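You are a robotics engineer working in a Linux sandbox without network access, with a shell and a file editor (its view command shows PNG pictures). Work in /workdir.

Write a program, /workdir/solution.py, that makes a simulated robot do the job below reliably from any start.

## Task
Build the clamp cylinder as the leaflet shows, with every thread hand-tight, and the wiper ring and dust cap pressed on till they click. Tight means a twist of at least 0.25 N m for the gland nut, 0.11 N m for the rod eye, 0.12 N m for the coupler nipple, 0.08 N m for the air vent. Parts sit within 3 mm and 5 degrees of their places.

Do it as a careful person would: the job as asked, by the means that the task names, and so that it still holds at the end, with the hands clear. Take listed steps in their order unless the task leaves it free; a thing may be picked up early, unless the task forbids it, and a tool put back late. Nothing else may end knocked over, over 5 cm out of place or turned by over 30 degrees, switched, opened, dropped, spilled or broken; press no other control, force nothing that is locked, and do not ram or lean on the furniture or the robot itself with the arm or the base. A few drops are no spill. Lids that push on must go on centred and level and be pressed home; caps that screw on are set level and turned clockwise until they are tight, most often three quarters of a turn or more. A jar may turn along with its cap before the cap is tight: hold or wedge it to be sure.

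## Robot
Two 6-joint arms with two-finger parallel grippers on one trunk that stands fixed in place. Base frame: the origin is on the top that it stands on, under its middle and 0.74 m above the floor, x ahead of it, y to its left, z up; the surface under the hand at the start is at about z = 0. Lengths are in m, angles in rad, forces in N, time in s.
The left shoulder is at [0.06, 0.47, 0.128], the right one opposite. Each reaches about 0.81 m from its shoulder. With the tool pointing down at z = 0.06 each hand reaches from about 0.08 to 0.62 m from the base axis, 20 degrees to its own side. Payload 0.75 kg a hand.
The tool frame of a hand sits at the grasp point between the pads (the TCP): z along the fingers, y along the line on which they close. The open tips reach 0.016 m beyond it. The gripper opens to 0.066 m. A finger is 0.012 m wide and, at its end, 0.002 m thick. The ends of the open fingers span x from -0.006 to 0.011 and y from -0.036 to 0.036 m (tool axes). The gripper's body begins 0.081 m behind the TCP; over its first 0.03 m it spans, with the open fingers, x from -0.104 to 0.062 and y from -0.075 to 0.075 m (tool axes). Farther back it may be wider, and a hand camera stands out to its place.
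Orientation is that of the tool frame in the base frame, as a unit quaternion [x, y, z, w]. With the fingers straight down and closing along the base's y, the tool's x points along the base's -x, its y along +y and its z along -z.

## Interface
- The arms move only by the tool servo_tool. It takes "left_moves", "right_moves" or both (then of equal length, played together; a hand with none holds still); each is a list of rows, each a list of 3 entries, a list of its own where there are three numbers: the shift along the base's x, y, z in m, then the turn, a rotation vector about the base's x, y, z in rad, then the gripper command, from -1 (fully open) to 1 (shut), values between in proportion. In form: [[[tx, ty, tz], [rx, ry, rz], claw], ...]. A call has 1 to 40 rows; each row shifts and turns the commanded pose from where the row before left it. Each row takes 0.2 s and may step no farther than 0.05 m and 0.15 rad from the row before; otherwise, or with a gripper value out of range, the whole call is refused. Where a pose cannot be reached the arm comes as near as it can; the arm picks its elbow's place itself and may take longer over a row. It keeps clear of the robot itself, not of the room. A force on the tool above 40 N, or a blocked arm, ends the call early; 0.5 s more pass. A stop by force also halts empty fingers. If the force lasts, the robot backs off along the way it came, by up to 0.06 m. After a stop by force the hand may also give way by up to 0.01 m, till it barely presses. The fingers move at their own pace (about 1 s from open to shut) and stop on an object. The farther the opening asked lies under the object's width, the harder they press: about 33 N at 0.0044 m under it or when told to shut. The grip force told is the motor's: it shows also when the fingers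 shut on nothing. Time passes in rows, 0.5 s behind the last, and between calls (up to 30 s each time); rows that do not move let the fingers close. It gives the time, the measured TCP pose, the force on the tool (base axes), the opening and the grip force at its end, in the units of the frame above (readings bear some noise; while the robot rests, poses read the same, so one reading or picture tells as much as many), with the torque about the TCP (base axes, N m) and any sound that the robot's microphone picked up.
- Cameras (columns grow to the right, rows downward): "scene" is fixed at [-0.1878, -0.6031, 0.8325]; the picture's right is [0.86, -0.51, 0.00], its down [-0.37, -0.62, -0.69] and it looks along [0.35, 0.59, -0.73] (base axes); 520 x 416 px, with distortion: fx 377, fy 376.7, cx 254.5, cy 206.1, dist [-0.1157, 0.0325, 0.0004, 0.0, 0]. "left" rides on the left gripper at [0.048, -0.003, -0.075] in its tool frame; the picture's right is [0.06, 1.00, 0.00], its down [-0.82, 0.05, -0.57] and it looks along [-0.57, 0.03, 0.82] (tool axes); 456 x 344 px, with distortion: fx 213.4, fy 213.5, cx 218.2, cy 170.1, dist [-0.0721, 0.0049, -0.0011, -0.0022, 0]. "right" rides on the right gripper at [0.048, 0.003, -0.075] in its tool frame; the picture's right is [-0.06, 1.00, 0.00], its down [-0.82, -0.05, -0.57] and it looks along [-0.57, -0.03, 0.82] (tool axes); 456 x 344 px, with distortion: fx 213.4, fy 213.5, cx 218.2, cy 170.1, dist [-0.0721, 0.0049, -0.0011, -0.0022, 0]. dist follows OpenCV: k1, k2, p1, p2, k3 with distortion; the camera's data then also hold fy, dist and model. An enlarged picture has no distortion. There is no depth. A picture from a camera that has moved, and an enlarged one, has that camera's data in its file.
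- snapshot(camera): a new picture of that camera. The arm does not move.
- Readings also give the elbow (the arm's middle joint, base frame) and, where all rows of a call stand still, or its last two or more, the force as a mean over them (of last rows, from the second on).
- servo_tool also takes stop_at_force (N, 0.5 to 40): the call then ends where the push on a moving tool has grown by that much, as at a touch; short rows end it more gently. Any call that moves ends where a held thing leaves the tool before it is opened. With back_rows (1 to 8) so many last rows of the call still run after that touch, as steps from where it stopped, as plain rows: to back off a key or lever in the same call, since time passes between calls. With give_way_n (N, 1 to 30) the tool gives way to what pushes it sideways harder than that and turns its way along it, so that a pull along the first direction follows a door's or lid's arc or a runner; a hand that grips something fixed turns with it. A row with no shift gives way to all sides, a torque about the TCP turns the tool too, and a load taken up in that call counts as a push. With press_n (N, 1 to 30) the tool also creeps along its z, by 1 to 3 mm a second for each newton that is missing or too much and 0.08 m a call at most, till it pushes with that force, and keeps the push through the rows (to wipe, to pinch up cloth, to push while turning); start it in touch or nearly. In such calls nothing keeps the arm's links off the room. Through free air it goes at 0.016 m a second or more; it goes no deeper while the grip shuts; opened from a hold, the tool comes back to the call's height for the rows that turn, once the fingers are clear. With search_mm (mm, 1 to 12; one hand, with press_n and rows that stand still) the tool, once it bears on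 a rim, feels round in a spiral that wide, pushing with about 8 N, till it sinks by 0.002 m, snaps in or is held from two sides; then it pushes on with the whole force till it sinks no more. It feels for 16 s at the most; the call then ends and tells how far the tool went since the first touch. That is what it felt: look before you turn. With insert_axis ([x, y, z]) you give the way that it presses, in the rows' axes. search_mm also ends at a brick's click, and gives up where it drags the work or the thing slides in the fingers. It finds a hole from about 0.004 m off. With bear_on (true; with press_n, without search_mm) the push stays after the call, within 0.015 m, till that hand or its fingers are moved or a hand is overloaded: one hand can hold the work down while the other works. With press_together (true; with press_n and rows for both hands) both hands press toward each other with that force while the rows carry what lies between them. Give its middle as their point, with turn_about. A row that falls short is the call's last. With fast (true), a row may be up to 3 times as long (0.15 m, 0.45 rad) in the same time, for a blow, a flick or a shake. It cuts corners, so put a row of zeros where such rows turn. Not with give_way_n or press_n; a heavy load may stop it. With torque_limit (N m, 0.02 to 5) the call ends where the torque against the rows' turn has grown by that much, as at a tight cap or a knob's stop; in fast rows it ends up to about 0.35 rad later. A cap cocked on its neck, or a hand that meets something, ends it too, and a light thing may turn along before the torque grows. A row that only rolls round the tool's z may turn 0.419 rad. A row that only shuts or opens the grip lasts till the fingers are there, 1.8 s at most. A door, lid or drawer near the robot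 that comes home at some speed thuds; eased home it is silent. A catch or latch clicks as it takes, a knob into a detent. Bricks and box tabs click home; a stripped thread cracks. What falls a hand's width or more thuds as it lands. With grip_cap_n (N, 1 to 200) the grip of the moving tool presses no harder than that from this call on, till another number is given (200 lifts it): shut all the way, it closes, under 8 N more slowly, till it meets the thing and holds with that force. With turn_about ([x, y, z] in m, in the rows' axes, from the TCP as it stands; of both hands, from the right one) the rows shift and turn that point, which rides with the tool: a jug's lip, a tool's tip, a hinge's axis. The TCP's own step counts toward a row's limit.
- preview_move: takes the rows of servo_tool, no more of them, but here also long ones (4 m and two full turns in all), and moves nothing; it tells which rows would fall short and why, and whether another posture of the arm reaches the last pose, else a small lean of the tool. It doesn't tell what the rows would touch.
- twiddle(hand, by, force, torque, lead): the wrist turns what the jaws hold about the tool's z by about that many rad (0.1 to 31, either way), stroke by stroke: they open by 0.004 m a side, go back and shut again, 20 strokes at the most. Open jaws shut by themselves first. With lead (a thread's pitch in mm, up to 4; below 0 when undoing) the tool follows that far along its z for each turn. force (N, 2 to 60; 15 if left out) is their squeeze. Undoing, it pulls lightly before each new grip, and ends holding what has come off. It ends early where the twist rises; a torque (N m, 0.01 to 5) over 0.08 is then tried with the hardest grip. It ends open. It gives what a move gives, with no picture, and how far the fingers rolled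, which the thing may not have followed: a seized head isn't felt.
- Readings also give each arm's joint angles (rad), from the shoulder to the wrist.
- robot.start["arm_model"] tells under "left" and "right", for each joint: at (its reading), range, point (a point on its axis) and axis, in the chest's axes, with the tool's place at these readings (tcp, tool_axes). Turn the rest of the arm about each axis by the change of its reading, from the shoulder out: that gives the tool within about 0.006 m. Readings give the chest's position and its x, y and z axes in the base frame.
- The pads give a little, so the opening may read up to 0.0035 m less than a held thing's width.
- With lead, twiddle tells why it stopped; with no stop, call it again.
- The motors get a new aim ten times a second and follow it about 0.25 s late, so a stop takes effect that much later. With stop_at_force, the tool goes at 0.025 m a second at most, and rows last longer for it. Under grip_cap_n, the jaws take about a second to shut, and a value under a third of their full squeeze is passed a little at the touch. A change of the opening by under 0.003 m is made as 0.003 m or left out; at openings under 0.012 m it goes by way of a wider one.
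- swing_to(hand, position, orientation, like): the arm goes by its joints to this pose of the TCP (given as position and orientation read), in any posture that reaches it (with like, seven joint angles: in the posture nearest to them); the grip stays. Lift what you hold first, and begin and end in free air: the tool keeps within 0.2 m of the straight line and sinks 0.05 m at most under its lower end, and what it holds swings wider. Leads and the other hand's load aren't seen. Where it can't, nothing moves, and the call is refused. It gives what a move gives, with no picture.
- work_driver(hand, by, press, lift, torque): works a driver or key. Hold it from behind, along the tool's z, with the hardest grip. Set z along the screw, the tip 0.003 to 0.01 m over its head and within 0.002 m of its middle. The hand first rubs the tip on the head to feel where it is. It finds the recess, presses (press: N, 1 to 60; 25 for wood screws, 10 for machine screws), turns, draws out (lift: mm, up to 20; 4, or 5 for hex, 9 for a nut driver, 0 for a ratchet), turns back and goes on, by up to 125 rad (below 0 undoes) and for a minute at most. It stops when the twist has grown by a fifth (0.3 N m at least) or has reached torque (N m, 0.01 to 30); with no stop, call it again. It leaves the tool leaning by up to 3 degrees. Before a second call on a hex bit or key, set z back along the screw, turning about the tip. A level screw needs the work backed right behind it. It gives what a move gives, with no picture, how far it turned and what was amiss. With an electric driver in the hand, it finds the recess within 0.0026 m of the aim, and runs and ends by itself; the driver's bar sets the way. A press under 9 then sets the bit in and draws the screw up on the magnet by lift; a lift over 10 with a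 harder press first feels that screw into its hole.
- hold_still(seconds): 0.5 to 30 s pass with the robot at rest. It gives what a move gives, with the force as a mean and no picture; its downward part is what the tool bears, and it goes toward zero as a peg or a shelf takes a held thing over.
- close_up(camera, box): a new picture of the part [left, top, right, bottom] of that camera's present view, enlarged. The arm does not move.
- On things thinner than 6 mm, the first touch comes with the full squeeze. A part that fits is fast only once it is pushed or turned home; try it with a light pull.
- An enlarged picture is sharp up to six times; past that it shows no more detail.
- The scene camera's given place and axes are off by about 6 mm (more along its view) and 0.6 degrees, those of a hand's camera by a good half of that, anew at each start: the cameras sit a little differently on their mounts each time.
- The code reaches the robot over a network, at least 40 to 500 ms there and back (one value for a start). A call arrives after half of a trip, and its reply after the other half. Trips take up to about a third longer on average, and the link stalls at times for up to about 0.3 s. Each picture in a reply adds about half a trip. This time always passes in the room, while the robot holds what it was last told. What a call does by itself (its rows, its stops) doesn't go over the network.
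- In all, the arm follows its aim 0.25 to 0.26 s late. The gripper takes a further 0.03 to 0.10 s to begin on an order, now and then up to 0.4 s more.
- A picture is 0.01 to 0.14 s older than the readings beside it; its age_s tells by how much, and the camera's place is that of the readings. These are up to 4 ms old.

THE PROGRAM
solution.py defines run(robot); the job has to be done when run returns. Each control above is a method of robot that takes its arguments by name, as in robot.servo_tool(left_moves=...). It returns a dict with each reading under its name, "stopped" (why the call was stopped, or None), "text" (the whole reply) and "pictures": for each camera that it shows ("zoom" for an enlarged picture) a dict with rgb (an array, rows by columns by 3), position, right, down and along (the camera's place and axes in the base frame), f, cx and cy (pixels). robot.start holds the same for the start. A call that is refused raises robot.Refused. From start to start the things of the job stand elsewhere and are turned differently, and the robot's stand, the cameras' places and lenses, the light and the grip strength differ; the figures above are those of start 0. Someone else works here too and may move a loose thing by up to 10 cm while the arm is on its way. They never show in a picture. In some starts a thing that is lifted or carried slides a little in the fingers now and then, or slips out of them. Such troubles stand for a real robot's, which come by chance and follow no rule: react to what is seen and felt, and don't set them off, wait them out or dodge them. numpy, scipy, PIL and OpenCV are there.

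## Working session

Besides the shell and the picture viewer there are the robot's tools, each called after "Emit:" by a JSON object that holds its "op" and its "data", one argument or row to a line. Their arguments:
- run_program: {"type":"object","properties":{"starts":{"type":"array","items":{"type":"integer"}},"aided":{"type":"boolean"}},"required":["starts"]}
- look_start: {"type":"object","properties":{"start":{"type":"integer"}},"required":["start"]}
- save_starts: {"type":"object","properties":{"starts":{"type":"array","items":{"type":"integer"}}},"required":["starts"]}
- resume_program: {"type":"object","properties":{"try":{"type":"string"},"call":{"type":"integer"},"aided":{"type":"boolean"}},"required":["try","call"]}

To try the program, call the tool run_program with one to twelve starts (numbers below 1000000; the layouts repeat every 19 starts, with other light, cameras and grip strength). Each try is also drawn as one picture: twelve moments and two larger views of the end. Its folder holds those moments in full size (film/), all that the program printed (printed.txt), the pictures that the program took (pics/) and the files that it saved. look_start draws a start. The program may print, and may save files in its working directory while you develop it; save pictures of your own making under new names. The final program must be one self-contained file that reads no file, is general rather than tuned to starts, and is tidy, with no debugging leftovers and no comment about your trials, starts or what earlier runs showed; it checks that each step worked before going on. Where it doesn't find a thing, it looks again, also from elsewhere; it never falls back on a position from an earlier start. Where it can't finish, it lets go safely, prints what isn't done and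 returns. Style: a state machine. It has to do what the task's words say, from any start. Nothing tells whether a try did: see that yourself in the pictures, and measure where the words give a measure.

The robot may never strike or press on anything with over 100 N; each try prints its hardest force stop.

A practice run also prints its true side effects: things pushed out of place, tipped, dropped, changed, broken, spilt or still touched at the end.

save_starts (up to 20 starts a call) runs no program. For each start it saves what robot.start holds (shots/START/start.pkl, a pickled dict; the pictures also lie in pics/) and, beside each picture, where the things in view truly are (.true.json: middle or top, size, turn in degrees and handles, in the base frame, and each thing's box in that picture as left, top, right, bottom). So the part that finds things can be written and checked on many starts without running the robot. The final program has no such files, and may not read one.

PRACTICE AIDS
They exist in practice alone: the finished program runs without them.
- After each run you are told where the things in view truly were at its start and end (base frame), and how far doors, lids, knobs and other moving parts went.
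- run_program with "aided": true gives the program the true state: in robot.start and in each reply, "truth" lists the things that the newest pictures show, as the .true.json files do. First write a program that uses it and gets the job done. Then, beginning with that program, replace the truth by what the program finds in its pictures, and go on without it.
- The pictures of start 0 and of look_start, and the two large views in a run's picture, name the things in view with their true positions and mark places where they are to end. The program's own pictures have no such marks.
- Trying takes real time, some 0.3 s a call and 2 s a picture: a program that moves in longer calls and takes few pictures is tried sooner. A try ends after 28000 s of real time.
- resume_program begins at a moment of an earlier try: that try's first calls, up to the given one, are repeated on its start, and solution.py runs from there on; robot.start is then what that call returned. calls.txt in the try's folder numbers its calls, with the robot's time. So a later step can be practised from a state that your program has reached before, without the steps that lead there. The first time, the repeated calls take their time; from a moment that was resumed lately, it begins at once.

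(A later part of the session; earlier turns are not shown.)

Emit:
{"op": "run_program", "data": {
  "starts": [4023,4024,4025,4026,4028,4029,4030,512345,700001,831777,250250,999331]
}}

```text
start 4023: the program ran to its end; ended at 1309 s after 806 calls; force stops 0; side effects: none; picture: runs/077_start4023/film.png
truly, at the start (base frame, m): cylinder body middle [0.272, 0.081, 0.056], turned 158.0 degrees; piston rod middle [0.297, -0.066, 0.08], turned 75.0 degrees; stop tube middle [0.178, 0.282, 0.015], turned 148.0 degrees; return spring middle [0.316, 0.212, 0.027], turned 153.0 degrees; guide bush middle [0.119, 0.187, 0.011], turned -7.0 degrees; rod seal middle [0.164, 0.354, 0.004], turned 88.0 degrees; coupler nipple middle [0.008, -0.275, 0.011], turned -107.0 degrees; air vent middle [0.088, -0.08, 0.009], turned 7.0 degrees; dust cap middle [0.133, -0.067, 0.011], turned 21.0 degrees; gland nut middle [0.246, -0.206, 0.02], turned 146.0 degrees; wiper ring middle [0.14, 0.001, 0.006], turned -73.0 degrees; rod eye middle [0.219, -0.311, 0.011], turned -75.0 degrees; leaflet middle [0.51, 0.231, 0.133], turned -94.0 degrees; fitting holder middle [0.1, -0.225, 0.01], turned -90.0 degrees
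truly, at the end (base frame, m): cylinder body middle [0.272, 0.081, 0.056], turned 157.0 degrees; piston rod middle [0.283, 0.076, 0.104], turned 92.0 degrees; guide bush middle [0.282, 0.077, 0.109], turned 8.0 degrees; coupler nipple middle [0.214, 0.105, 0.063], turned -75.0 degrees; air vent middle [0.338, 0.053, 0.095], turned 105.0 degrees; dust cap middle [0.214, 0.105, 0.076], turned 36.0 degrees; gland nut middle [0.282, 0.077, 0.119], turned 35.0 degrees; wiper ring middle [0.282, 0.077, 0.139], turned -44.0 degrees; rod eye middle [0.283, 0.076, 0.195], turned 159.0 degrees; leaflet middle [0.51, 0.231, 0.133], turned -94.0 degrees; fitting holder middle [0.1, -0.225, 0.01], turned -90.0 degrees
pick: the gland nut is not where it was
The cylinder is built.

start 4024: the program ran to its end; ended at 1604 s after 987 calls; force stops 0; side effects: none; picture: runs/077_start4024/film.png
truly, at the start (base frame, m): cylinder body middle [0.255, -0.035, 0.056], turned -158.0 degrees; piston rod middle [0.115, 0.022, 0.08], turned 133.0 degrees; stop tube middle [0.142, 0.358, 0.015], turned 16.0 degrees; return spring middle [0.091, 0.275, 0.027], turned 54.0 degrees; guide bush middle [0.25, 0.284, 0.011], turned 13.0 degrees; rod seal middle [0.007, 0.193, 0.004], turned -66.0 degrees; coupler nipple middle [0.284, -0.276, 0.011], turned -150.0 degrees; air vent middle [0.113, -0.05, 0.009], turned 156.0 degrees; dust cap middle [0.017, -0.259, 0.011], turned -166.0 degrees; gland nut middle [0.352, -0.264, 0.02], turned -15.0 degrees; wiper ring middle [0.17, -0.289, 0.006], turned -153.0 degrees; rod eye middle [0.354, -0.414, 0.011], turned 63.0 degrees; leaflet middle [0.494, 0.232, 0.133], turned -89.0 degrees; fitting holder middle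 [0.1, -0.225, 0.01], turned -90.0 degrees
truly, at the end (base frame, m): cylinder body middle [0.256, -0.036, 0.056], turned -158.0 degrees; piston rod middle [0.267, -0.032, 0.104], turned 101.0 degrees; stop tube middle [0.266, -0.032, 0.059], turned 28.0 degrees; return spring middle [0.265, -0.031, 0.071], turned -90.0 degrees; guide bush middle [0.266, -0.032, 0.109], turned -43.0 degrees; rod seal middle [0.266, -0.032, 0.124], turned -88.0 degrees; air vent middle [0.322, -0.01, 0.095], turned 164.0 degrees; dust cap middle [0.198, -0.06, 0.076], turned 165.0 degrees; gland nut middle [0.266, -0.032, 0.119], turned 168.0 degrees; wiper ring middle [0.266, -0.032, 0.139], turned -106.0 degrees; rod eye middle [0.267, -0.032, 0.195], turned 23.0 degrees; leaflet middle [0.494, 0.232, 0.133], turned -89.0 degrees; fitting holder middle [0.1, -0.225, 0.01], turned -90.0 degrees
check: the air vent is not in its place
The cylinder is built.

start 4025: the program ran to its end; ended at 1255 s after 776 calls; force stops 0; side effects: none; picture: runs/077_start4025/film.png
truly, at the start (base frame, m): cylinder body middle [0.204, 0.225, 0.056], turned 91.0 degrees; piston rod middle [0.068, 0.28, 0.08], turned -121.0 degrees; return spring middle [0.263, 0.403, 0.027], turned 37.0 degrees; guide bush middle [0.339, 0.229, 0.011], turned -172.0 degrees; rod seal middle [0.086, 0.179, 0.004], turned -53.0 degrees; coupler nipple middle [0.166, -0.37, 0.011], turned -94.0 degrees; air vent middle [0.277, -0.068, 0.009], turned -30.0 degrees; dust cap middle [0.382, -0.137, 0.011], turned -15.0 degrees; gland nut middle [0.174, 0.065, 0.02], turned 116.0 degrees; wiper ring middle [0.004, -0.19, 0.006], turned -59.0 degrees; rod eye middle [0.34, 0.038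, 0.011], turned -67.0 degrees; leaflet middle [0.501, 0.219, 0.133], turned -94.0 degrees
truly, at the end (base frame, m): cylinder body middle [0.203, 0.23, 0.056], turned 90.0 degrees; piston rod middle [0.203, 0.219, 0.104], turned -107.0 degrees; return spring middle [0.202, 0.22, 0.071], turned -31.0 degrees; guide bush middle [0.203, 0.219, 0.109], turned 171.0 degrees; rod seal middle [0.203, 0.219, 0.124], turned -62.0 degrees; coupler nipple middle [0.202, 0.293, 0.063], turned -59.0 degrees; air vent middle [0.203, 0.159, 0.095], turned -76.0 degrees; dust cap middle [0.202, 0.293, 0.076], turned 44.0 degrees; gland nut middle [0.203, 0.219, 0.119], turned -73.0 degrees; wiper ring middle [0.203, 0.219, 0.139], turned -74.0 degrees; rod eye middle [0.203, 0.219, 0.195], turned -90.0 degrees; leaflet middle [0.501, 0.219, 0.133], turned -94.0 degrees
pick: the air vent is not where it was
The cylinder is built.

start 4026: the program ran to its end; ended at 1827 s after 929 calls; force stops 0; side effects: none; picture: runs/077_start4026/film.png
truly, at the start (base frame, m): cylinder body middle [0.31, -0.066, 0.056], turned 100.0 degrees; piston rod middle [0.124, 0.03, 0.08], turned 48.0 degrees; stop tube middle [0.265, 0.103, 0.015], turned 126.0 degrees; return spring middle [-0.002, 0.279, 0.027], turned 39.0 degrees; guide bush middle [0.237, 0.358, 0.011], turned -159.0 degrees; rod seal middle [0.321, 0.335, 0.004], turned -10.0 degrees; coupler nipple middle [0.193, 0.061, 0.011], turned -53.0 degrees; air vent middle [0.223, -0.058, 0.009], turned 91.0 degrees; dust cap middle [0.16, -0.387, 0.011], turned 19.0 degrees; gland nut middle [0.182, -0.288, 0.02], turned 175.0 degrees; wiper ring middle [0.432, -0.269, 0.006], turned -3.0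 degrees; rod eye middle [0.134, -0.099, 0.011], turned 143.0 degrees; leaflet middle [0.487, 0.192, 0.133], turned -91.0 degrees; fitting holder middle [0.1, -0.225, 0.01], turned -90.0 degrees
truly, at the end (base frame, m): cylinder body middle [0.309, -0.067, 0.056], turned 98.0 degrees; piston rod middle [0.31, -0.078, 0.104], turned -93.0 degrees; stop tube middle [0.311, -0.078, 0.059], turned -58.0 degrees; return spring middle [0.311, -0.077, 0.071], turned -65.0 degrees; coupler nipple middle [0.3, -0.006, 0.063], turned -137.0 degrees; air vent middle [0.319, -0.138, 0.095], turned 87.0 degrees; dust cap middle [0.3, -0.006, 0.076], turned -62.0 degrees; gland nut middle [0.311, -0.079, 0.119], turned -14.0 degrees; wiper ring middle [0.311, -0.079, 0.139], turned 28.0 degrees; rod eye middle [0.31, -0.078, 0.195], turned -81.0 degrees; leaflet middle [0.487, 0.192, 0.133], turned -91.0 degrees; fitting holder middle [0.1, -0.225, 0.01], turned -90.0 degrees
The cylinder is built.

start 4028: the program ran to its end; ended at 1649 s after 826 calls; force stops 0; side effects: none; picture: runs/077_start4028/film.png
truly, at the start (base frame, m): cylinder body middle [0.146, 0.085, 0.056], turned 169.0 degrees; piston rod middle [0.275, 0.22, 0.08], turned 23.0 degrees; stop tube middle [0.133, 0.175, 0.015], turned 11.0 degrees; return spring middle [0.21, 0.484, 0.027], turned 54.0 degrees; guide bush middle [0.249, 0.354, 0.011], turned -60.0 degrees; rod seal middle [-0.016, 0.342, 0.004], turned 60.0 degrees; coupler nipple middle [0.317, -0.318, 0.011], turned 7.0 degrees; dust cap middle [0.288, -0.42, 0.011], turned 97.0 degrees; gland nut middle [0.314, -0.064, 0.02], turned 106.0 degrees; wiper ring middle [0.204, -0.043, 0.006], turned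 122.0 degrees; rod eye middle [0.039, -0.128, 0.011], turned -89.0 degrees; leaflet middle [0.489, 0.137, 0.133], turned -97.0 degrees; fitting holder middle [0.1, -0.225, 0.01], turned -90.0 degrees
truly, at the end (base frame, m): cylinder body middle [0.145, 0.09, 0.056], turned 168.0 degrees; piston rod middle [0.157, 0.088, 0.104], turned -108.0 degrees; stop tube middle [0.157, 0.087, 0.059], turned 56.0 degrees; rod seal middle [0.157, 0.088, 0.124], turned 2.0 degrees; air vent middle [0.215, 0.075, 0.095], turned 29.0 degrees; dust cap middle [0.084, 0.103, 0.076], turned -164.0 degrees; gland nut middle [0.157, 0.088, 0.119], turned -13.0 degrees; wiper ring middle [0.157, 0.088, 0.139], turned 121.0 degrees; rod eye middle [0.157, 0.088, 0.195], turned -12.0 degrees; leaflet middle [0.489, 0.137, 0.133], turned -97.0 degrees; fitting holder middle [0.1, -0.225, 0.01], turned -90.0 degrees
The cylinder is built.

start 4029: the program ran to its end; ended at 1759 s after 960 calls; force stops 0; side effects: none; picture: runs/077_start4029/film.png
truly, at the start (base frame, m): cylinder body middle [0.425, -0.159, 0.056], turned 62.0 degrees; piston rod middle [0.196, 0.27, 0.08], turned 32.0 degrees; stop tube middle [0.181, -0.031, 0.015], turned -26.0 degrees; return spring middle [0.019, 0.154, 0.027], turned 31.0 degrees; guide bush middle [0.278, 0.397, 0.011], turned 74.0 degrees; rod seal middle [0.078, 0.144, 0.004], turned -89.0 degrees; coupler nipple middle [0.251, 0.066, 0.011], turned 114.0 degrees; air vent middle [0.139, -0.128, 0.009], turned 122.0 degrees; dust cap middle [0.177, -0.309, 0.011], turned -146.0 degrees; gland nut middle [0.239, -0.109, 0.02], turned 86.0 degrees; wiper ring middle [0.206, -0.437, 0.006], turned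 -74.0 degrees; rod eye middle [0.02, -0.19, 0.011], turned 79.0 degrees; leaflet middle [0.471, 0.235, 0.133], turned -89.0 degrees; fitting holder middle [0.1, -0.225, 0.01], turned -90.0 degrees
truly, at the end (base frame, m): cylinder body middle [0.429, -0.154, 0.056], turned 61.0 degrees; piston rod middle [0.423, -0.164, 0.104], turned 168.0 degrees; stop tube middle [0.424, -0.164, 0.059], turned 148.0 degrees; return spring middle [0.425, -0.164, 0.071], turned -155.0 degrees; rod seal middle [0.424, -0.164, 0.124], turned 48.0 degrees; air vent middle [0.394, -0.217, 0.095], turned 88.0 degrees; dust cap middle [0.459, -0.1, 0.076], turned -100.0 degrees; gland nut middle [0.424, -0.164, 0.119], turned -135.0 degrees; wiper ring middle [0.424, -0.164, 0.139], turned -45.0 degrees; rod eye middle [0.423, -0.164, 0.195], turned -118.0 degrees; leaflet middle [0.471, 0.235, 0.133], turned -89.0 degrees; fitting holder middle [0.1, -0.225, 0.01], turned -90.0 degrees
The cylinder is built.

start 4030: the program ran to its end; ended at 3762 s after 1912 calls; force stops 0; side effects: none; picture: runs/077_start4030/film.png
truly, at the start (base frame, m): cylinder body middle [0.125, -0.046, 0.056], turned -103.0 degrees; piston rod middle [0.064, 0.305, 0.08], turned -123.0 degrees; stop tube middle [0.289, 0.328, 0.015], turned -139.0 degrees; return spring middle [0.208, 0.27, 0.027], turned -102.0 degrees; guide bush middle [0.316, 0.149, 0.011], turned 169.0 degrees; rod seal middle [0.219, 0.007, 0.004], turned 9.0 degrees; coupler nipple middle [0.318, -0.021, 0.011], turned -120.0 degrees; air vent middle [0.211, -0.285, 0.009], turned -71.0 degrees; dust cap middle [0.1, -0.336, 0.011], turned -80.0 degrees; gland nut middle [0.386, -0.252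, 0.02], turned 179.0 degrees; wiper ring middle [0.255, -0.088, 0.006], turned -62.0 degrees; rod eye middle [0.021, -0.238, 0.011], turned 21.0 degrees; leaflet middle [0.507, 0.202, 0.133], turned -88.0 degrees; fitting holder middle [0.1, -0.225, 0.01], turned -90.0 degrees
truly, at the end (base frame, m): cylinder body middle [0.125, -0.052, 0.056], turned -103.0 degrees; piston rod middle [0.127, -0.041, 0.104], turned 42.0 degrees; coupler nipple middle [0.11, -0.113, 0.063], turned -179.0 degrees; dust cap middle [0.11, -0.113, 0.076], turned -91.0 degrees; gland nut middle [0.127, -0.041, 0.119], turned 17.0 degrees; wiper ring middle [0.127, -0.041, 0.139], turned -53.0 degrees; rod eye middle [0.113, -0.218, 0.03], turned 57.0 degrees; leaflet middle [0.507, 0.202, 0.133], turned -88.0 degrees; fitting holder middle [0.1, -0.225, 0.01], turned -90.0 degrees
stop_over: stopped in row 11 (right hand): the held thing left the tool; the commanded pose is now the measured one
pick: the rod eye is not where it was
choose: no way to take the rod eye
pick: the rod eye is not where it was
choose: no way to take the rod eye
pick: the rod eye is not where it was
choose: no way to take the rod eye
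pick: the rod eye is not where it was
choose: no way to take the rod eye
choose: no way to take the rod eye
pick: the rod eye is not where it was
choose: no way to take the rod eye
choose: no way to take the rod eye
pick: the rod eye is not where it was
choose: no way to take the rod eye
Not done: rod eye

start 512345: the program ran to its end; ended at 1590 s after 980 calls; force stops 0; side effects: none; picture: runs/077_start512345/film.png
truly, at the start (base frame, m): cylinder body middle [0.217, 0.006, 0.056], turned -90.0 degrees; piston rod middle [0.222, 0.146, 0.08], turned 176.0 degrees; stop tube middle [0.087, 0.164, 0.015], turned 129.0 degrees; return spring middle [0.172, 0.371, 0.027], turned 107.0 degrees; guide bush middle [0.299, -0.05, 0.011], turned 89.0 degrees; rod seal middle [0.121, -0.048, 0.004], turned 141.0 degrees; coupler nipple middle [0.096, -0.103, 0.011], turned 107.0 degrees; air vent middle [0.273, -0.387, 0.009], turned 112.0 degrees; dust cap middle [0.317, -0.176, 0.011], turned -98.0 degrees; gland nut middle [0.13, -0.338, 0.02], turned 80.0 degrees; wiper ring middle [0.226, -0.198, 0.006], turned 82.0 degrees; rod eye middle [0.233, -0.125, 0.011], turned -57.0 degrees; leaflet middle [0.453, 0.107, 0.133], turned -95.0 degrees; fitting holder middle [0.1, -0.225, 0.01], turned -90.0 degrees
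truly, at the end (base frame, m): cylinder body middle [0.218, 0.004, 0.056], turned -90.0 degrees; piston rod middle [0.218, 0.015, 0.104], turned -19.0 degrees; stop tube middle [0.218, 0.016, 0.059], turned -52.0 degrees; rod seal middle [0.218, 0.015, 0.124], turned -107.0 degrees; coupler nipple middle [0.218, -0.059, 0.063], turned 118.0 degrees; air vent middle [0.218, 0.075, 0.095], turned 88.0 degrees; dust cap middle [0.218, -0.059, 0.076], turned -96.0 degrees; gland nut middle [0.218, 0.015, 0.119], turned -80.0 degrees; wiper ring middle [0.218, 0.015, 0.139], turned 145.0 degrees; rod eye middle [0.218, 0.015, 0.195], turned -90.0 degrees; fitting holder middle [0.1, -0.225, 0.01], turned -90.0 degrees; leaflet middle [0.453, 0.107, 0.133], turned -95.0 degrees
stop_over: stopped in row 40 (right hand): the held thing left the tool; the commanded pose is now the measured one
The cylinder is built.

start 700001: the program ran to its end; ended at 1399 s after 917 calls; force stops 0; side effects: none; picture: runs/077_start700001/film.png
truly, at the start (base frame, m): cylinder body middle [0.12, 0.099, 0.056], turned 79.0 degrees; piston rod middle [0.248, 0.113, 0.08], turned -116.0 degrees; stop tube middle [0.254, 0.195, 0.015], turned 157.0 degrees; return spring middle [0.199, 0.318, 0.027], turned 142.0 degrees; guide bush middle [0.286, 0.46, 0.011], turned 23.0 degrees; rod seal middle [0.097, 0.33, 0.004], turned 89.0 degrees; coupler nipple middle [0.11, -0.309, 0.011], turned -35.0 degrees; air vent middle [0.252, 0.038, 0.009], turned 62.0 degrees; dust cap middle [0.226, -0.218, 0.011], turned 9.0 degrees; gland nut middle [0.148, -0.065, 0.02], turned -61.0 degrees; wiper ring middle [0.263, -0.118, 0.006], turned 118.0 degrees;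 rod eye middle [-0.002, -0.296, 0.011], turned 94.0 degrees; leaflet middle [0.47, 0.273, 0.133], turned -89.0 degrees; fitting holder middle [0.1, -0.225, 0.01], turned -90.0 degrees
truly, at the end (base frame, m): cylinder body middle [0.12, 0.093, 0.056], turned 80.0 degrees; piston rod middle [0.118, 0.082, 0.104], turned 53.0 degrees; rod seal middle [0.118, 0.082, 0.124], turned -111.0 degrees; coupler nipple middle [0.131, 0.155, 0.063], turned -60.0 degrees; air vent middle [0.108, 0.023, 0.095], turned 91.0 degrees; dust cap middle [0.131, 0.155, 0.076], turned -30.0 degrees; gland nut middle [0.118, 0.082, 0.119], turned 95.0 degrees; wiper ring middle [0.118, 0.082, 0.139], turned 119.0 degrees; rod eye middle [0.118, 0.082, 0.195], turned -99.0 degrees; leaflet middle [0.47, 0.273, 0.133], turned -89.0 degrees; fitting holder middle [0.1, -0.225, 0.01], turned -90.0 degrees
screw: stopped in row 13 (right hand): the held thing left the tool; the commanded pose is now the measured one
The cylinder is built.

start 831777: the program ran to its end; ended at 1543 s after 818 calls; force stops 0; side effects: none; picture: runs/077_start831777/film.png
truly, at the start (base frame, m): cylinder body middle [0.272, 0.081, 0.056], turned 158.0 degrees; piston rod middle [0.297, -0.066, 0.08], turned 75.0 degrees; stop tube middle [0.178, 0.282, 0.015], turned 148.0 degrees; return spring middle [0.316, 0.212, 0.027], turned 153.0 degrees; guide bush middle [0.119, 0.187, 0.011], turned -7.0 degrees; rod seal middle [0.164, 0.354, 0.004], turned 88.0 degrees; coupler nipple middle [0.008, -0.275, 0.011], turned -107.0 degrees; air vent middle [0.088, -0.08, 0.009], turned 7.0 degrees; dust cap middle [0.133, -0.067, 0.011], turned 21.0 degrees; gland nut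 middle [0.246, -0.206, 0.02], turned 146.0 degrees; wiper ring middle [0.14, 0.001, 0.006], turned -73.0 degrees; rod eye middle [0.219, -0.311, 0.011], turned -75.0 degrees; leaflet middle [0.51, 0.231, 0.133], turned -94.0 degrees; fitting holder middle [0.1, -0.225, 0.01], turned -90.0 degrees
truly, at the end (base frame, m): cylinder body middle [0.272, 0.083, 0.056], turned 158.0 degrees; piston rod middle [0.283, 0.078, 0.104], turned 92.0 degrees; stop tube middle [0.282, 0.078, 0.059], turned 24.0 degrees; guide bush middle [0.282, 0.078, 0.109], turned 8.0 degrees; rod seal middle [0.283, 0.078, 0.124], turned -68.0 degrees; air vent middle [0.338, 0.056, 0.095], turned 92.0 degrees; dust cap middle [0.214, 0.107, 0.076], turned 35.0 degrees; gland nut middle [0.282, 0.079, 0.119], turned 16.0 degrees; wiper ring middle [0.282, 0.079, 0.139], turned -44.0 degrees; rod eye middle [0.283, 0.078, 0.195], turned -23.0 degrees; leaflet middle [0.51, 0.231, 0.133], turned -94.0 degrees; fitting holder middle [0.1, -0.225, 0.01], turned -90.0 degrees
The cylinder is built.

start 250250: the program ran to its end; ended at 1577 s after 968 calls; force stops 0; side effects: none; picture: runs/077_start250250/film.png
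truly, at the start (base frame, m): cylinder body middle [0.425, -0.159, 0.056], turned 62.0 degrees; piston rod middle [0.196, 0.27, 0.08], turned 32.0 degrees; stop tube middle [0.181, -0.031, 0.015], turned -26.0 degrees; return spring middle [0.019, 0.154, 0.027], turned 31.0 degrees; guide bush middle [0.278, 0.397, 0.011], turned 74.0 degrees; rod seal middle [0.078, 0.144, 0.004], turned -89.0 degrees; coupler nipple middle [0.251, 0.066, 0.011], turned 114.0 degrees; air vent middle [0.139, -0.128, 0.009], turned 122.0 degrees; dust cap middle [0.177, -0.309, 0.011], turned -146.0 degrees; gland nut middle [0.239, -0.109, 0.02], turned 86.0 degrees; wiper ring middle [0.206, -0.437, 0.006], turned -74.0 degrees; rod eye middle [0.02, -0.19, 0.011], turned 79.0 degrees; fitting holder middle [0.1, -0.225, 0.01], turned -90.0 degrees; leaflet middle [0.471, 0.235, 0.133], turned -89.0 degrees
truly, at the end (base frame, m): cylinder body middle [0.425, -0.159, 0.056], turned 61.0 degrees; piston rod middle [0.42, -0.169, 0.104], turned 171.0 degrees; stop tube middle [0.42, -0.168, 0.059], turned 152.0 degrees; guide bush middle [0.42, -0.169, 0.109], turned -1.0 degrees; rod seal middle [0.42, -0.168, 0.124], turned 64.0 degrees; coupler nipple middle [0.455, -0.104, 0.063], turned -151.0 degrees; air vent middle [0.391, -0.222, 0.095], turned 71.0 degrees; dust cap middle [0.455, -0.104, 0.076], turned -101.0 degrees; gland nut middle [0.42, -0.169, 0.119], turned -144.0 degrees; wiper ring middle [0.42, -0.169, 0.139], turned -45.0 degrees; rod eye middle [0.42, -0.169, 0.195], turned -117.0 degrees; leaflet middle [0.471, 0.235, 0.133], turned -89.0 degrees; fitting holder middle [0.1, -0.225, 0.01], turned -90.0 degrees
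The cylinder is built.

start 999331: the program ran to its end; ended at 1465 s after 918 calls; force stops 0; side effects: none; picture: runs/077_start999331/film.png
truly, at the start (base frame, m): cylinder body middle [0.186, -0.061, 0.056], turned -104.0 degrees; piston rod middle [0.272, 0.357, 0.08], turned 119.0 degrees; stop tube middle [0.16, 0.339, 0.015], turned 101.0 degrees; return spring middle [0.1, 0.261, 0.027], turned 24.0 degrees; guide bush middle [0.265, 0.161, 0.011], turned 42.0 degrees; rod seal middle [0.134, 0.094, 0.004], turned -10.0 degrees; coupler nipple middle [0.252, -0.191, 0.011], turned -166.0 degrees; air vent middle [0.214, -0.216, 0.009], turned 73.0 degrees; dust cap middle [0.085, -0.055, 0.011], turned -147.0 degrees; gland nut middle [0.292, -0.079, 0.02], turned -81.0 degrees; wiper ring middle [0.131, -0.334, 0.006], turned -141.0 degrees; rod eye middle [0.004, -0.151, 0.011], turned -95.0 degrees; leaflet middle [0.498, 0.169, 0.133], turned -94.0 degrees; fitting holder middle [0.1, -0.225, 0.01], turned -90.0 degrees
truly, at the end (base frame, m): cylinder body middle [0.185, -0.063, 0.056], turned -104.0 degrees; piston rod middle [0.187, -0.052, 0.104], turned -106.0 degrees; return spring middle [0.188, -0.05, 0.071], turned 86.0 degrees; guide bush middle [0.188, -0.052, 0.109], turned 114.0 degrees; rod seal middle [0.188, -0.052, 0.124], turned 159.0 degrees; coupler nipple middle [0.17, -0.124, 0.063], turned 119.0 degrees; air vent middle [0.202, 0.006, 0.095], turned -60.0 degrees; dust cap middle [0.17, -0.124, 0.076], turned -178.0 degrees; gland nut middle [0.188, -0.052, 0.119], turned 131.0 degrees; wiper ring middle [0.188, -0.052, 0.139], turned -122.0 degrees; rod eye middle [0.187, -0.052, 0.195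], turned 76.0 degrees; leaflet middle [0.498, 0.169, 0.133], turned -94.0 degrees; fitting holder middle [0.1, -0.225, 0.01], turned -90.0 degrees
stop_over: stopped in row 1 (right hand): the held thing left the tool; the commanded pose is now the measured one
pick: stopped in row 7 (right hand): the held thing left the tool; the commanded pose is now the measured one
pick: the return spring is not where it was
The cylinder is built.
```

View /workdir/runs/077_start4030/film.png

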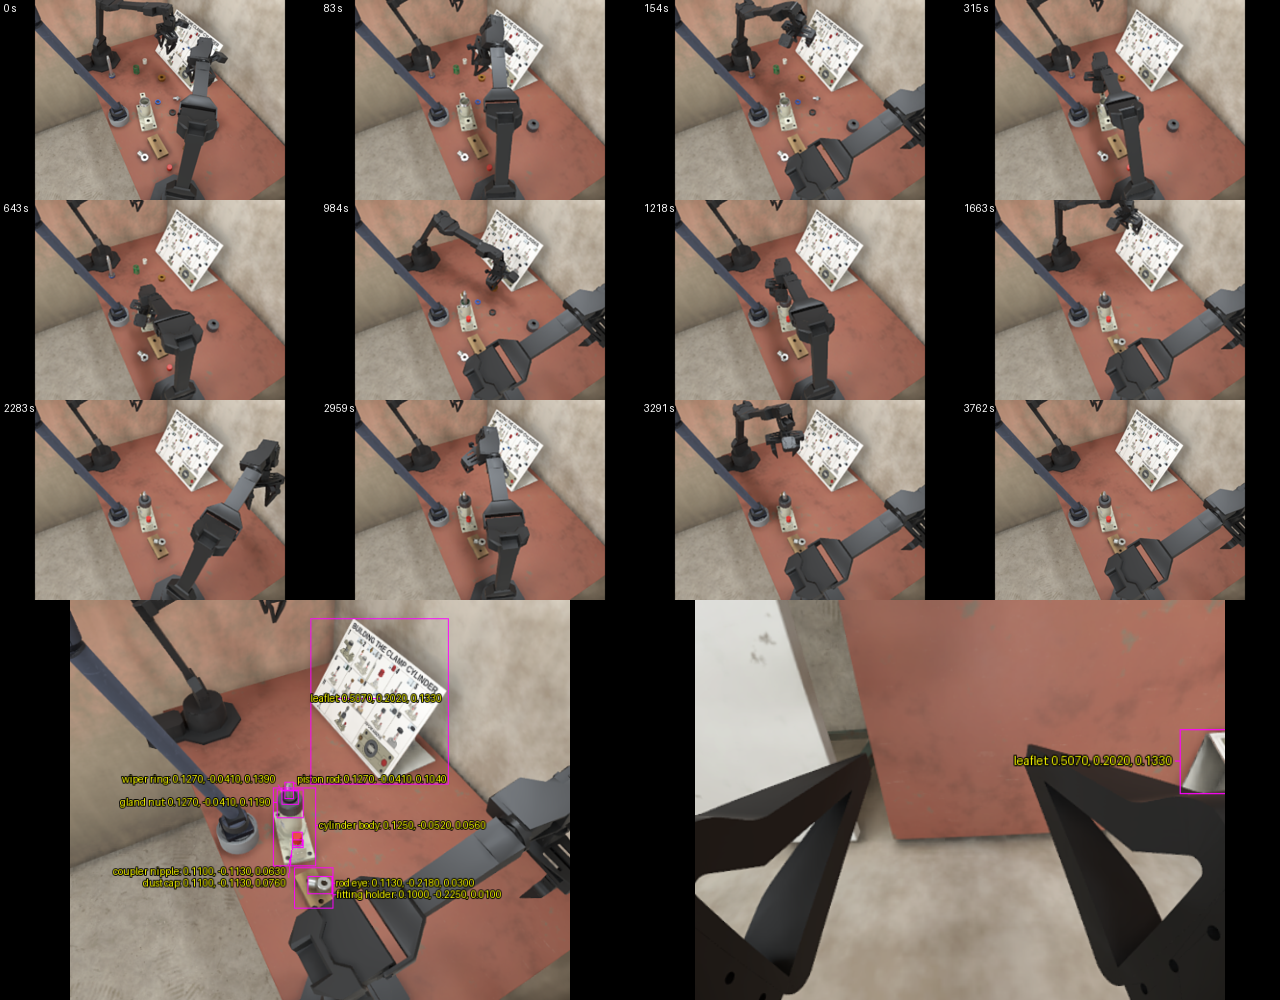

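```bash
cd /workdir; cmp solution.py dev/final_076.py && echo same; ls runs/077_start4030/pics | wc -l; wc -l src/*.py; cat src/65_world.py
```

```text
same
1842
   104 src/10_maths.py
   155 src/20_solids.py
    82 src/30_shapes.py
   308 src/40_arm.py
   197 src/50_view.py
    63 src/55_calib.py
   212 src/60_things.py
   361 src/65_world.py
   251 src/70_plan.py
   415 src/80_job.py
  2148 total
# ---------------------------------------------------------------- the table and all on it

# How high, and how near to its shoulder, the hand may go on its way across the table.
LEVELS = [(height, 1) for height in (0, 0.07, 0.1, 0.13, 0.16, 0.19, 0.23, 0.3)] + [(0.3, 0.36), (1, 1)]


class World:
    """Knows where things are, looks for them, and moves the arms among them."""

    def __init__(self, robot):
        self.link = Link(robot)
        self.arms = [Arm(self.link, side) for side in ("left", "right")]
        self.base, self.parts = Thing("cylinder body", "grey"), parts_in_order()
        self.things = [self.base, Thing("fitting holder", "wood")] + self.parts
        self.fixed = [(TRUNK, np.eye(4))] + [
            (ARM_FOOT, frame(arm.shoulder * [1, 1, 0])) for arm in self.arms]
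        self.leaflet = []       # its body, once it is found
        self.sightings, self.working = [], None

    def bodies(self, without=()):
        """All that is known to stand about, the arms and what they hold left out."""
        return self.fixed + self.leaflet + [thing.body for thing in self.things if thing.pose is not None
                                            and thing not in without and thing.parent not in self.arms]

    def near(self, view, thing, place):
        """The bodies that may hide a thing at some place from a view."""
        load = self.load(view.arm)
        found = [load.body] if load not in (None, thing) else []
        sight = np.linspace(place, view.pose[:3, 3], 15)
        for body in self.bodies([thing]):
            if clearance(sight, [body], 1.0) < thing.size.max() / 2 + 15 * MM:
                found.append(body)
        return found

    def lost(self):
        return [thing for thing in self.things if thing.spot is thing.parent is None]

    # looking

    def snapshot(self, arm):
        return View(self.link.call("snapshot", camera=arm.side)["pictures"][arm.side], arm)

    def close_up(self, arm, points, margin):
        """An enlarged view of some points and a margin around them."""
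        lens = arm.lens
        seen = carry(inverse(arm.tool @ arm.mount), points)
        slopes = seen[:, :2] / np.maximum(seen[:, 2:], 0.02)
        slopes = slopes * (1 + lens["dist"][0] * np.minimum((slopes ** 2).sum(1, keepdims=True), 2))
        pixels = slopes * lens["f"] + [lens["cx"], lens["cy"]]
        size = np.array(np.shape(lens["rgb"])[1::-1])
        span = np.ptp(pixels, axis=0) + 2 * margin * lens["f"] / max(seen[:, 2].mean(), 0.02)
        half = size / 2 * np.clip((span / size).max(), 1 / 6, 0.95)
        middle = np.clip((pixels.min(0) + pixels.max(0)) / 2, half, size - half)
        corners = [int(round(value)) for value in np.r_[middle - half, middle + half]]
        return View(self.link.call("close_up", camera=arm.side, box=corners)["pictures"]["zoom"], arm)

    def spread(self, arm):
        """How far a resting thing may seem to be from level and from the table."""
        count = len({tuple(s.q) for s in self.sightings if s.arm is arm})
        height, tilt = (1 * MM, 0.01) if count > 4 else (8 * MM, 0.05)
        return [5 * MM, 5 * MM, height, tilt, tilt, 0.15]

    def note(self, thing, fit):
        """Takes in a fit of a thing on the table."""
        pose = thing.levelled(fit.pose)
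        doubt = 4 * MM + 5 * self.spread(fit.view.arm)[2]
        if thing.spot is None or thing.leans(pose) or thing.leans(thing.pose) \
                or norm((pose - thing.pose)[:3, 3]) > doubt or norm(difference(pose, thing.pose)[3:]) > 0.3:
            thing.put_at(pose)
            thing.trust = 0.0
        thing.trust = max(thing.trust, fit.quality)
        thing.spot.times_seen += 1
        if fit.score > 0.3 and not thing.leans(pose):
            self.sightings.append(Sighting(fit, thing.spot))

    def inspect(self, arm):
        """Takes a picture, follows the known things in it and looks for the lost ones."""
        view = self.snapshot(arm)
        table = cv2.morphologyEx((view.tint("table") > 0.7).astype(np.uint8), cv2.MORPH_OPEN,
                                 np.ones((7, 7), np.uint8))
        if not table.any():
            return view
        todo = cv2.fillConvexPoly(0 * table, cv2.convexHull(cv2.findNonZero(table)), 1) > 0
        held = [thing.body for thing in self.things if thing.parent is arm]
        robot = view.fingers() + held + self.fixed + arm.bodies(view.q)[3:]
        todo &= ~grown(view.cover(robot), 5) & ~grown(view.cover(self.leaflet), 2)
        noted = []
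        for tint in TINTS:
            queue = blobs(todo & (view.tint(tint) > 0.5))
            while queue:
                pixels = queue.pop(0)
                mask = np.zeros_like(todo)
                mask[pixels[:, 1], pixels[:, 0]] = True
                if table[grown(mask, 7) & ~grown(mask, 3)].mean() < 0.3 \
                        or np.percentile(view.tint(tint)[mask], 80) < 0.9:
                    continue
                thing, fit = self.identify(view, tint, pixels, noted)
                if thing:
                    noted.append(thing)
                    self.note(thing, fit)
                    todo &= ~grown(view.cover([(thing.shape, fit.pose)]), 2)
                    queue += blobs(mask & todo)
        calibrate(self.arms, self.sightings, 5)
        return view

    def identify(self, view, tint, pixels, noted):
        """Which thing a patch of some tint shows, and its fit."""
        centre, reach = pixels.mean(0), np.ptp(pixels, axis=0).max() / 3 + 3
        spread, likely = self.spread(view.arm), []
        place = view.on_level(centre, 0.02)
        if unit(view.pose[:3, 3] - place)[2] < 0.6:
            return None, None
        for thing in self.things:
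            if thing.tint == tint and thing not in noted and thing.parent is None:
                area = view.cover([(thing.shape, next(thing.ways_to_rest(view, centre)))]).sum()
                if (0.15 if thing.clarity[0] < 0.7 else 0.3) < len(pixels) / max(area, 1) < 3:
                    likely.append(thing)
        for thing in likely:
            if thing.trust > SURE:
                shift = view.on_level(centre, thing.middle[2]) - thing.middle
                if norm(shift) < 5 * spread[2] + thing.size.max() / 2:
                    fit = match(view, thing, [frame(shift) @ thing.pose, thing.pose], reach, spread,
                                self.near(view, thing, thing.middle))
                    if fit and fit.quality > 0.62:
                        return thing, fit
        if all(thing.trust > SURE for thing in likely):
            return None, None
        wide = any(thing.may_lean and thing.trust <= SURE for thing in likely)
        close = self.close_up(view.arm, view.on_level(pixels, 0.02), (100 if wide else 15) * MM)
        best, least = (None, None), 0.7
        for thing in likely:
            fit = match(close, thing, thing.ways_to_rest(view, centre), reach * close.f / view.f, spread,
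                        self.near(close, thing, place))
            if fit:
                unhidden = len(close.outline(thing.shape, fit.pose)[0])
                fit.quality *= min(1, fit.count / max(100, 0.8 * unhidden)) ** 0.5
                if fit.quality > least:
                    best, least = (thing, fit), fit.quality
        thing, fit = best
        if thing and thing.spot:    # only a better fit shows that a thing is somewhere else
            there = norm(carry(fit.pose, thing.centre) - thing.middle) < 0.06
            if fit.quality <= (min(thing.trust, SURE) if there else thing.trust):
                return None, None
        return best

    def measure(self, arm, thing):
        """Takes a close look at a thing on the table; tells whether it is still there."""
        view = self.close_up(arm, carry(thing.pose, thing.points), 8 * MM)
        guesses = [thing.pose @ twist for twist in thing.twists]
        fit = match(view, thing, guesses, 6 * MM / view.pixel_size(thing.middle), self.spread(arm),
                    self.near(view, thing, thing.middle), [thing.pose])
        if fit is None or fit.quality < 0.55:
            return False
        self.note(thing, fit)
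        calibrate(self.arms, self.sightings)
        return True

    def measure_held(self, arm, part):
        """Finds how a part sits in the fingers, where it may have slid; tells whether it shows clearly."""
        view = self.close_up(arm, carry(part.pose, part.points), 10 * MM)
        depths = np.arange(-4, max(12, part.size[2] / MM / 3), 4)
        slides = sorted(grid((0, 4, -4), depths, (0, 0.3, -0.3, 0.6, -0.6)),
                        key=lambda slide: norm(slide * [1, 1 / len(depths), 25]))
        guesses = [view.tool @ frame([x * MM, 0, TIP + z * MM], rot(Y * turn)) @ frame(-Z * TIP)
                   @ part.local @ twist for x, z, turn in slides for twist in part.twists]
        fit = best_fit(view, part.shape, guesses, [2 * MM, MM, 2 * MM, 0.03, 0.1, 0.1],
                       self.near(view, part, part.middle), 0.6 + 0.015 * len(depths), view.tool[:3, :3])
        if fit.score > 0.25:
            part.local = inverse(view.tool) @ fit.pose
        return fit.score > 0.38

    def measure_mounted(self, arm, part):
        """Finds a part near its seat, else on its way or cocked on a rim; tells whether it shows."""
        yaw, clarity, above = heading(part.local[:3, 0]), part.clarity.min(), part.entry + 5 * MM
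        turns = sorted(np.arange(-PI, PI, PI / 24), key=abs)[:48 // part.flats if part.flats else 1]
        low = grid(np.r_[min(part.local[2, 3], above), np.arange(part.seat, above, 4 * MM)], [0], [0])
        high = np.vstack([grid(np.r_[part.rims - 5 * MM, part.rims], np.arange(6) * PI / 3, [0.33]),
                          grid(np.arange(above, part.rims[0], 4 * MM), [0], [0])])
        for ways, slack, enough, least in (
                (low, 1, 0.65, 0.55 * clarity),
                (high, 1, 0.8, 0.76 * clarity) if part.sinks else (high, 5, 1.2, 0.43)):
            guesses = [self.base.pose @ frame(part.port + Z * height, rot(rot(Z * side) @ X * tilt))
                       @ spin(yaw + turn) for turn in turns for height, side, tilt in ways]
            view = self.close_up(arm, np.vstack([carry(pose, part.points) for pose in guesses]), 8 * MM)
            spread = [slack * MM, slack * MM, 3 * MM, 0.02 * slack, 0.02 * slack, 0.2]
            fit = best_fit(view, part.shape, guesses, spread, self.near(view, part, part.middle), enough)
            if fit.score > least and fit.tinged(part.tint) > 0.3:
                part.local = inverse(self.base.pose) @ fit.pose
                return True
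        return False

    def locate_leaflet(self, views):
        """Finds the leaflet as the patch of its size where no view shows the table."""
        xs, ys = np.arange(-0.1, 0.9, 4 * MM), np.arange(-0.75, 0.75, 4 * MM)
        cells = grid(xs, ys, [0.0])
        bare, shown = np.zeros(len(cells)), np.zeros(len(cells), bool)
        for view in views:
            pixels = view.project(cells)
            inside = view.contains(pixels) & (unit(view.pose[:3, 3] - cells)[:, 2] > 0.4)
            u, v = pixels[inside].round().astype(int).T
            bare[inside] += view.tint("table")[v, u] > 0.7
            shown[inside] |= ~grown(view.cover(view.fingers()), 5)[v, u]
        bare = np.minimum(bare / 2, 1).reshape(len(xs), -1).astype(np.float32)
        offsets, best = square(0.26, 65), (-np.inf, None)
        for yaw in np.radians(np.arange(-130, -49, 2)):
            x, y = (offsets @ rot(Z * yaw)[:2, :2]).T
            foot = (abs(x) < 0.21) & (abs(y) < 0.096)
            rim = (abs(x) < 0.24) & (abs(y + 0.05) < 0.076) & ~foot
            kernel = (rim / rim.sum() - 4 * foot / foot.sum()).reshape(131, 131)
            merit = cv2.filter2D(bare, -1, kernel.astype(np.float32), borderType=cv2.BORDER_CONSTANT)
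            if merit.max() > best[0]:
                best = merit.max(), frame(cells[merit.argmax()], rot(Z * yaw))
        self.leaflet = [(SHAPES["leaflet"], best[1])]

    def survey(self):
        """Looks over the whole table with both hands, which also calibrates them."""
        for arm in self.arms:
            arm.follow(arm.paced([arm.q, arm.aloft(arm.q[0], 0.28), arm.aloft(0, 0.25)], FAST))
        cells, views = self.table_cells(), []
        for arm in self.arms:
            wanted = np.where(cells[:, 1] * np.sign(arm.shoulder[1]) > -0.1, 1, 0.15)
            tour = list(itertools.islice(self.outlooks(arm, cells, wanted), 9))
            while tour:
                self.go(arm, tour.pop(np.argmin([abs(q - arm.q).max() for q in tour])))
                views.append(self.inspect(arm))
        calibrate(self.arms, self.sightings, 5)
        self.locate_leaflet(views)

    def find(self, thing):
        """Looks for a lost or doubtful thing, first around where it was last seen, then everywhere."""
        cells = self.table_cells()
        last = thing.middle if thing.spot else np.zeros(3) if thing.last_seen is None else thing.last_seen
        nearby = np.exp(-(norm((cells - last)[:, :2], axis=1) / 0.15) ** 2)
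        for wanted, count in ((nearby, 3), (np.ones(len(cells)), 9)):
            for arm in sorted(self.arms, key=lambda arm: norm(arm.shoulder - last)):
                for q in itertools.islice(self.outlooks(arm, cells, wanted), count):
                    self.go(arm, q)
                    self.inspect(arm)
                    if thing.trust > SURE:
                        return True
        return thing.pose is not None

    def table_cells(self):
        cells = grid(np.arange(-0.06, 0.54, 0.03), np.arange(-0.57, 0.58, 0.03), [0.005])
        return cells[~hidden(cells, Z, [(shape, pose) for shape, pose in self.fixed[1:]])]

    def outlooks(self, arm, cells, wanted):
        """High postures, each chosen to show much of what the earlier ones did not."""
        view = View(arm.lens, arm)
        free, options, chosen = ~grown(view.cover(view.fingers()), 15), [], []
        screens, inward = self.bodies(), -np.sign(arm.shoulder[1])
        for waist, radius, yaw, tilt in grid(np.radians(np.arange(-15, 80, 15)), (0.2, 0.28, 0.36, 0.44),
                                             np.radians(np.arange(-150, 151, 30)), (-0.35, 0, 0.3)):
            view.q = arm.aloft(waist * inward, radius, yaw, tilt)
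            if view.q is None or arm.room(view.q, PALM_SKIN, [WALLS]) < 0.02 \
                    or clearance(carry(view.tool, PALM_SKIN), self.fixed, 0.06) < 0.05:
                continue
            pixels, eye = view.project(cells), view.pose[:3, 3]
            shown = view.contains(pixels, 25) & (unit(eye - cells)[:, 2] > 0.75)
            shown[shown] = free[tuple(pixels[shown, ::-1].astype(int).T)]
            options.append((view.q, eye, shown))
        while options:
            q = chosen[-1] if chosen else arm.q
            merits = [(wanted[shown] ** 2).sum() / (1 + 0.1 * abs(option - q).max())
                      * (1 + 0.4 * min([1.5] + [abs(option - old)[3:].max() for old in chosen]))
                      for option, _, shown in options]
            q, eye, shown = options.pop(np.argmax(merits))
            shown[shown] = ~hidden(cells[shown], eye, screens)
            wanted = np.where(shown, 0.4 * wanted, wanted)
            chosen.append(q)
            yield q

    # moving

    def load(self, arm):
        return next((thing for thing in self.things if thing.parent is arm), None)

    def obstacles(self, arm, without=()):
        others = [body for other in self.arms if other is not arm for body in other.bodies(other.q)]
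        return self.bodies(without) + others + [WALLS]

    def room(self, arm, q, obstacles):
        """How much room the arm and its load have at a posture, up to 3 cm."""
        points, load = hand_skin(arm.gap), self.load(arm)
        if load:
            points = np.vstack([points, carry(load.local, load.points)])
        floor = max([0] + [thing.size.max() for thing in self.lost()])
        if not self.leaflet or self.base.pose is None:
            floor = 0.265
        return min(arm.room(q, points, obstacles), carry(arm.tool_at(q), points)[:, 2].min() - floor)

    def detours(self, arm, start, goal):
        """The corners of ways between two postures that swerve, and may turn the hand halfway."""
        middle = arm.tool_at((start + goal) / 2)
        for distance, bearing in grid((0.07, 0.14), np.arange(6) * PI / 3):
            via = arm.solve(frame(rot(Z * bearing) @ X * distance) @ middle)
            if via is not None:
                yield [start, np.r_[via[:5], (start[5] + goal[5]) / 2], goal]
                if abs(goal[5] - start[5]) > 1:
                    yield [start, np.r_[via[:5], start[5]], np.r_[via[:5], goal[5]], goal]

    def route(self, arm, goal):
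        """Joint vectors that lead to a goal with room to spare, by a short way; with a load, by a low one."""
        obstacles, load, options = self.obstacles(arm), self.load(arm), {}
        room = remembering(lambda q: self.room(arm, q, obstacles))
        place = remembering(lambda q: arm.tool_at(q)[:3, 3])

        def up_to(way, height, radius):
            there = [place(q)[2] > height and norm((place(q) - arm.shoulder)[:2]) < radius for q in way]
            return way[:1 + np.argmax(there + [True])]

        def length(path):
            risks = [10 * place(q)[2] if load else 1 for q in path]
            steps = abs(np.diff(path, axis=0) * [2, 2, 2, 1, 1, 0.3]).max(1)
            return steps @ np.convolve(risks, [0.5, 0.5], "valid")

        ways = [arm.rising(q, 0.32, 0.26, room) for q in (arm.q, goal)]
        ends, best = min(room(way[0]) for way in ways), (np.inf, None)
        for height, radius in LEVELS:
            up, down = (up_to(way, height, radius) for way in ways)
            if (len(up), len(down), 0) not in options:
                detours = self.detours(arm, up[-1], down[-1]) if load and height < 0.2 else []
                for count, corners in enumerate([[up[-1], down[-1]], *detours]):
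                    options[len(up), len(down), count] = length(up + corners + down[::-1]), up, corners, down
        for cost, up, corners, down in sorted(options.values(), key=lambda option: option[0]):
            if cost >= best[0]:
                break
            across = [q for a, b in zip(corners, corners[1:])
                      for q in np.linspace(a, b, 3 + int(abs(b - a) @ [25, 25, 25, 10, 10, 6]))[1:]]
            least = min(2 * MM, ends - 1.5 * MM)
            needed = max(least, 0.03 - (best[0] - cost) / 150)
            if all(room(q) > least for q in up + down) \
                    and all(room(q) > needed for q in corners[1:] + across[::4] + across):
                cost += 150 * (0.03 - min(map(room, across)))
                cost += 1000 * max(0, min(8 * MM, ends) - min(map(room, up + across + down)))
                best = min(best, (cost, up + across[:-1] + down[::-1]), key=lambda option: option[0])
        if best[1] is None:
            raise Trouble("no free way for the arm")
        return best[1]

    def go(self, arm, goal):
        """Moves through free air to a posture, once the other arm is out of the way."""
        if self.working not in (None, arm):
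            self.park(self.working)
        self.working = arm
        for _ in range(3):
            stop = arm.follow(arm.paced(self.route(arm, goal), FAST))
            if stop:
                raise Trouble(stop)
            if norm(difference(arm.tool, arm.tool_at(goal)) * [1, 1, 1, .2, .2, .2]) < 0.025:
                return
        raise Trouble(f"the {arm.side} arm did not get there")

    def reach(self, arm, pose):
        q = arm.solve(pose, 0.03)
        if q is None:
            raise Trouble(f"out of the {arm.side} arm's reach")
        self.go(arm, q)

    def park(self, arm):
        self.go(arm, arm.aloft(0, 0.25))
```

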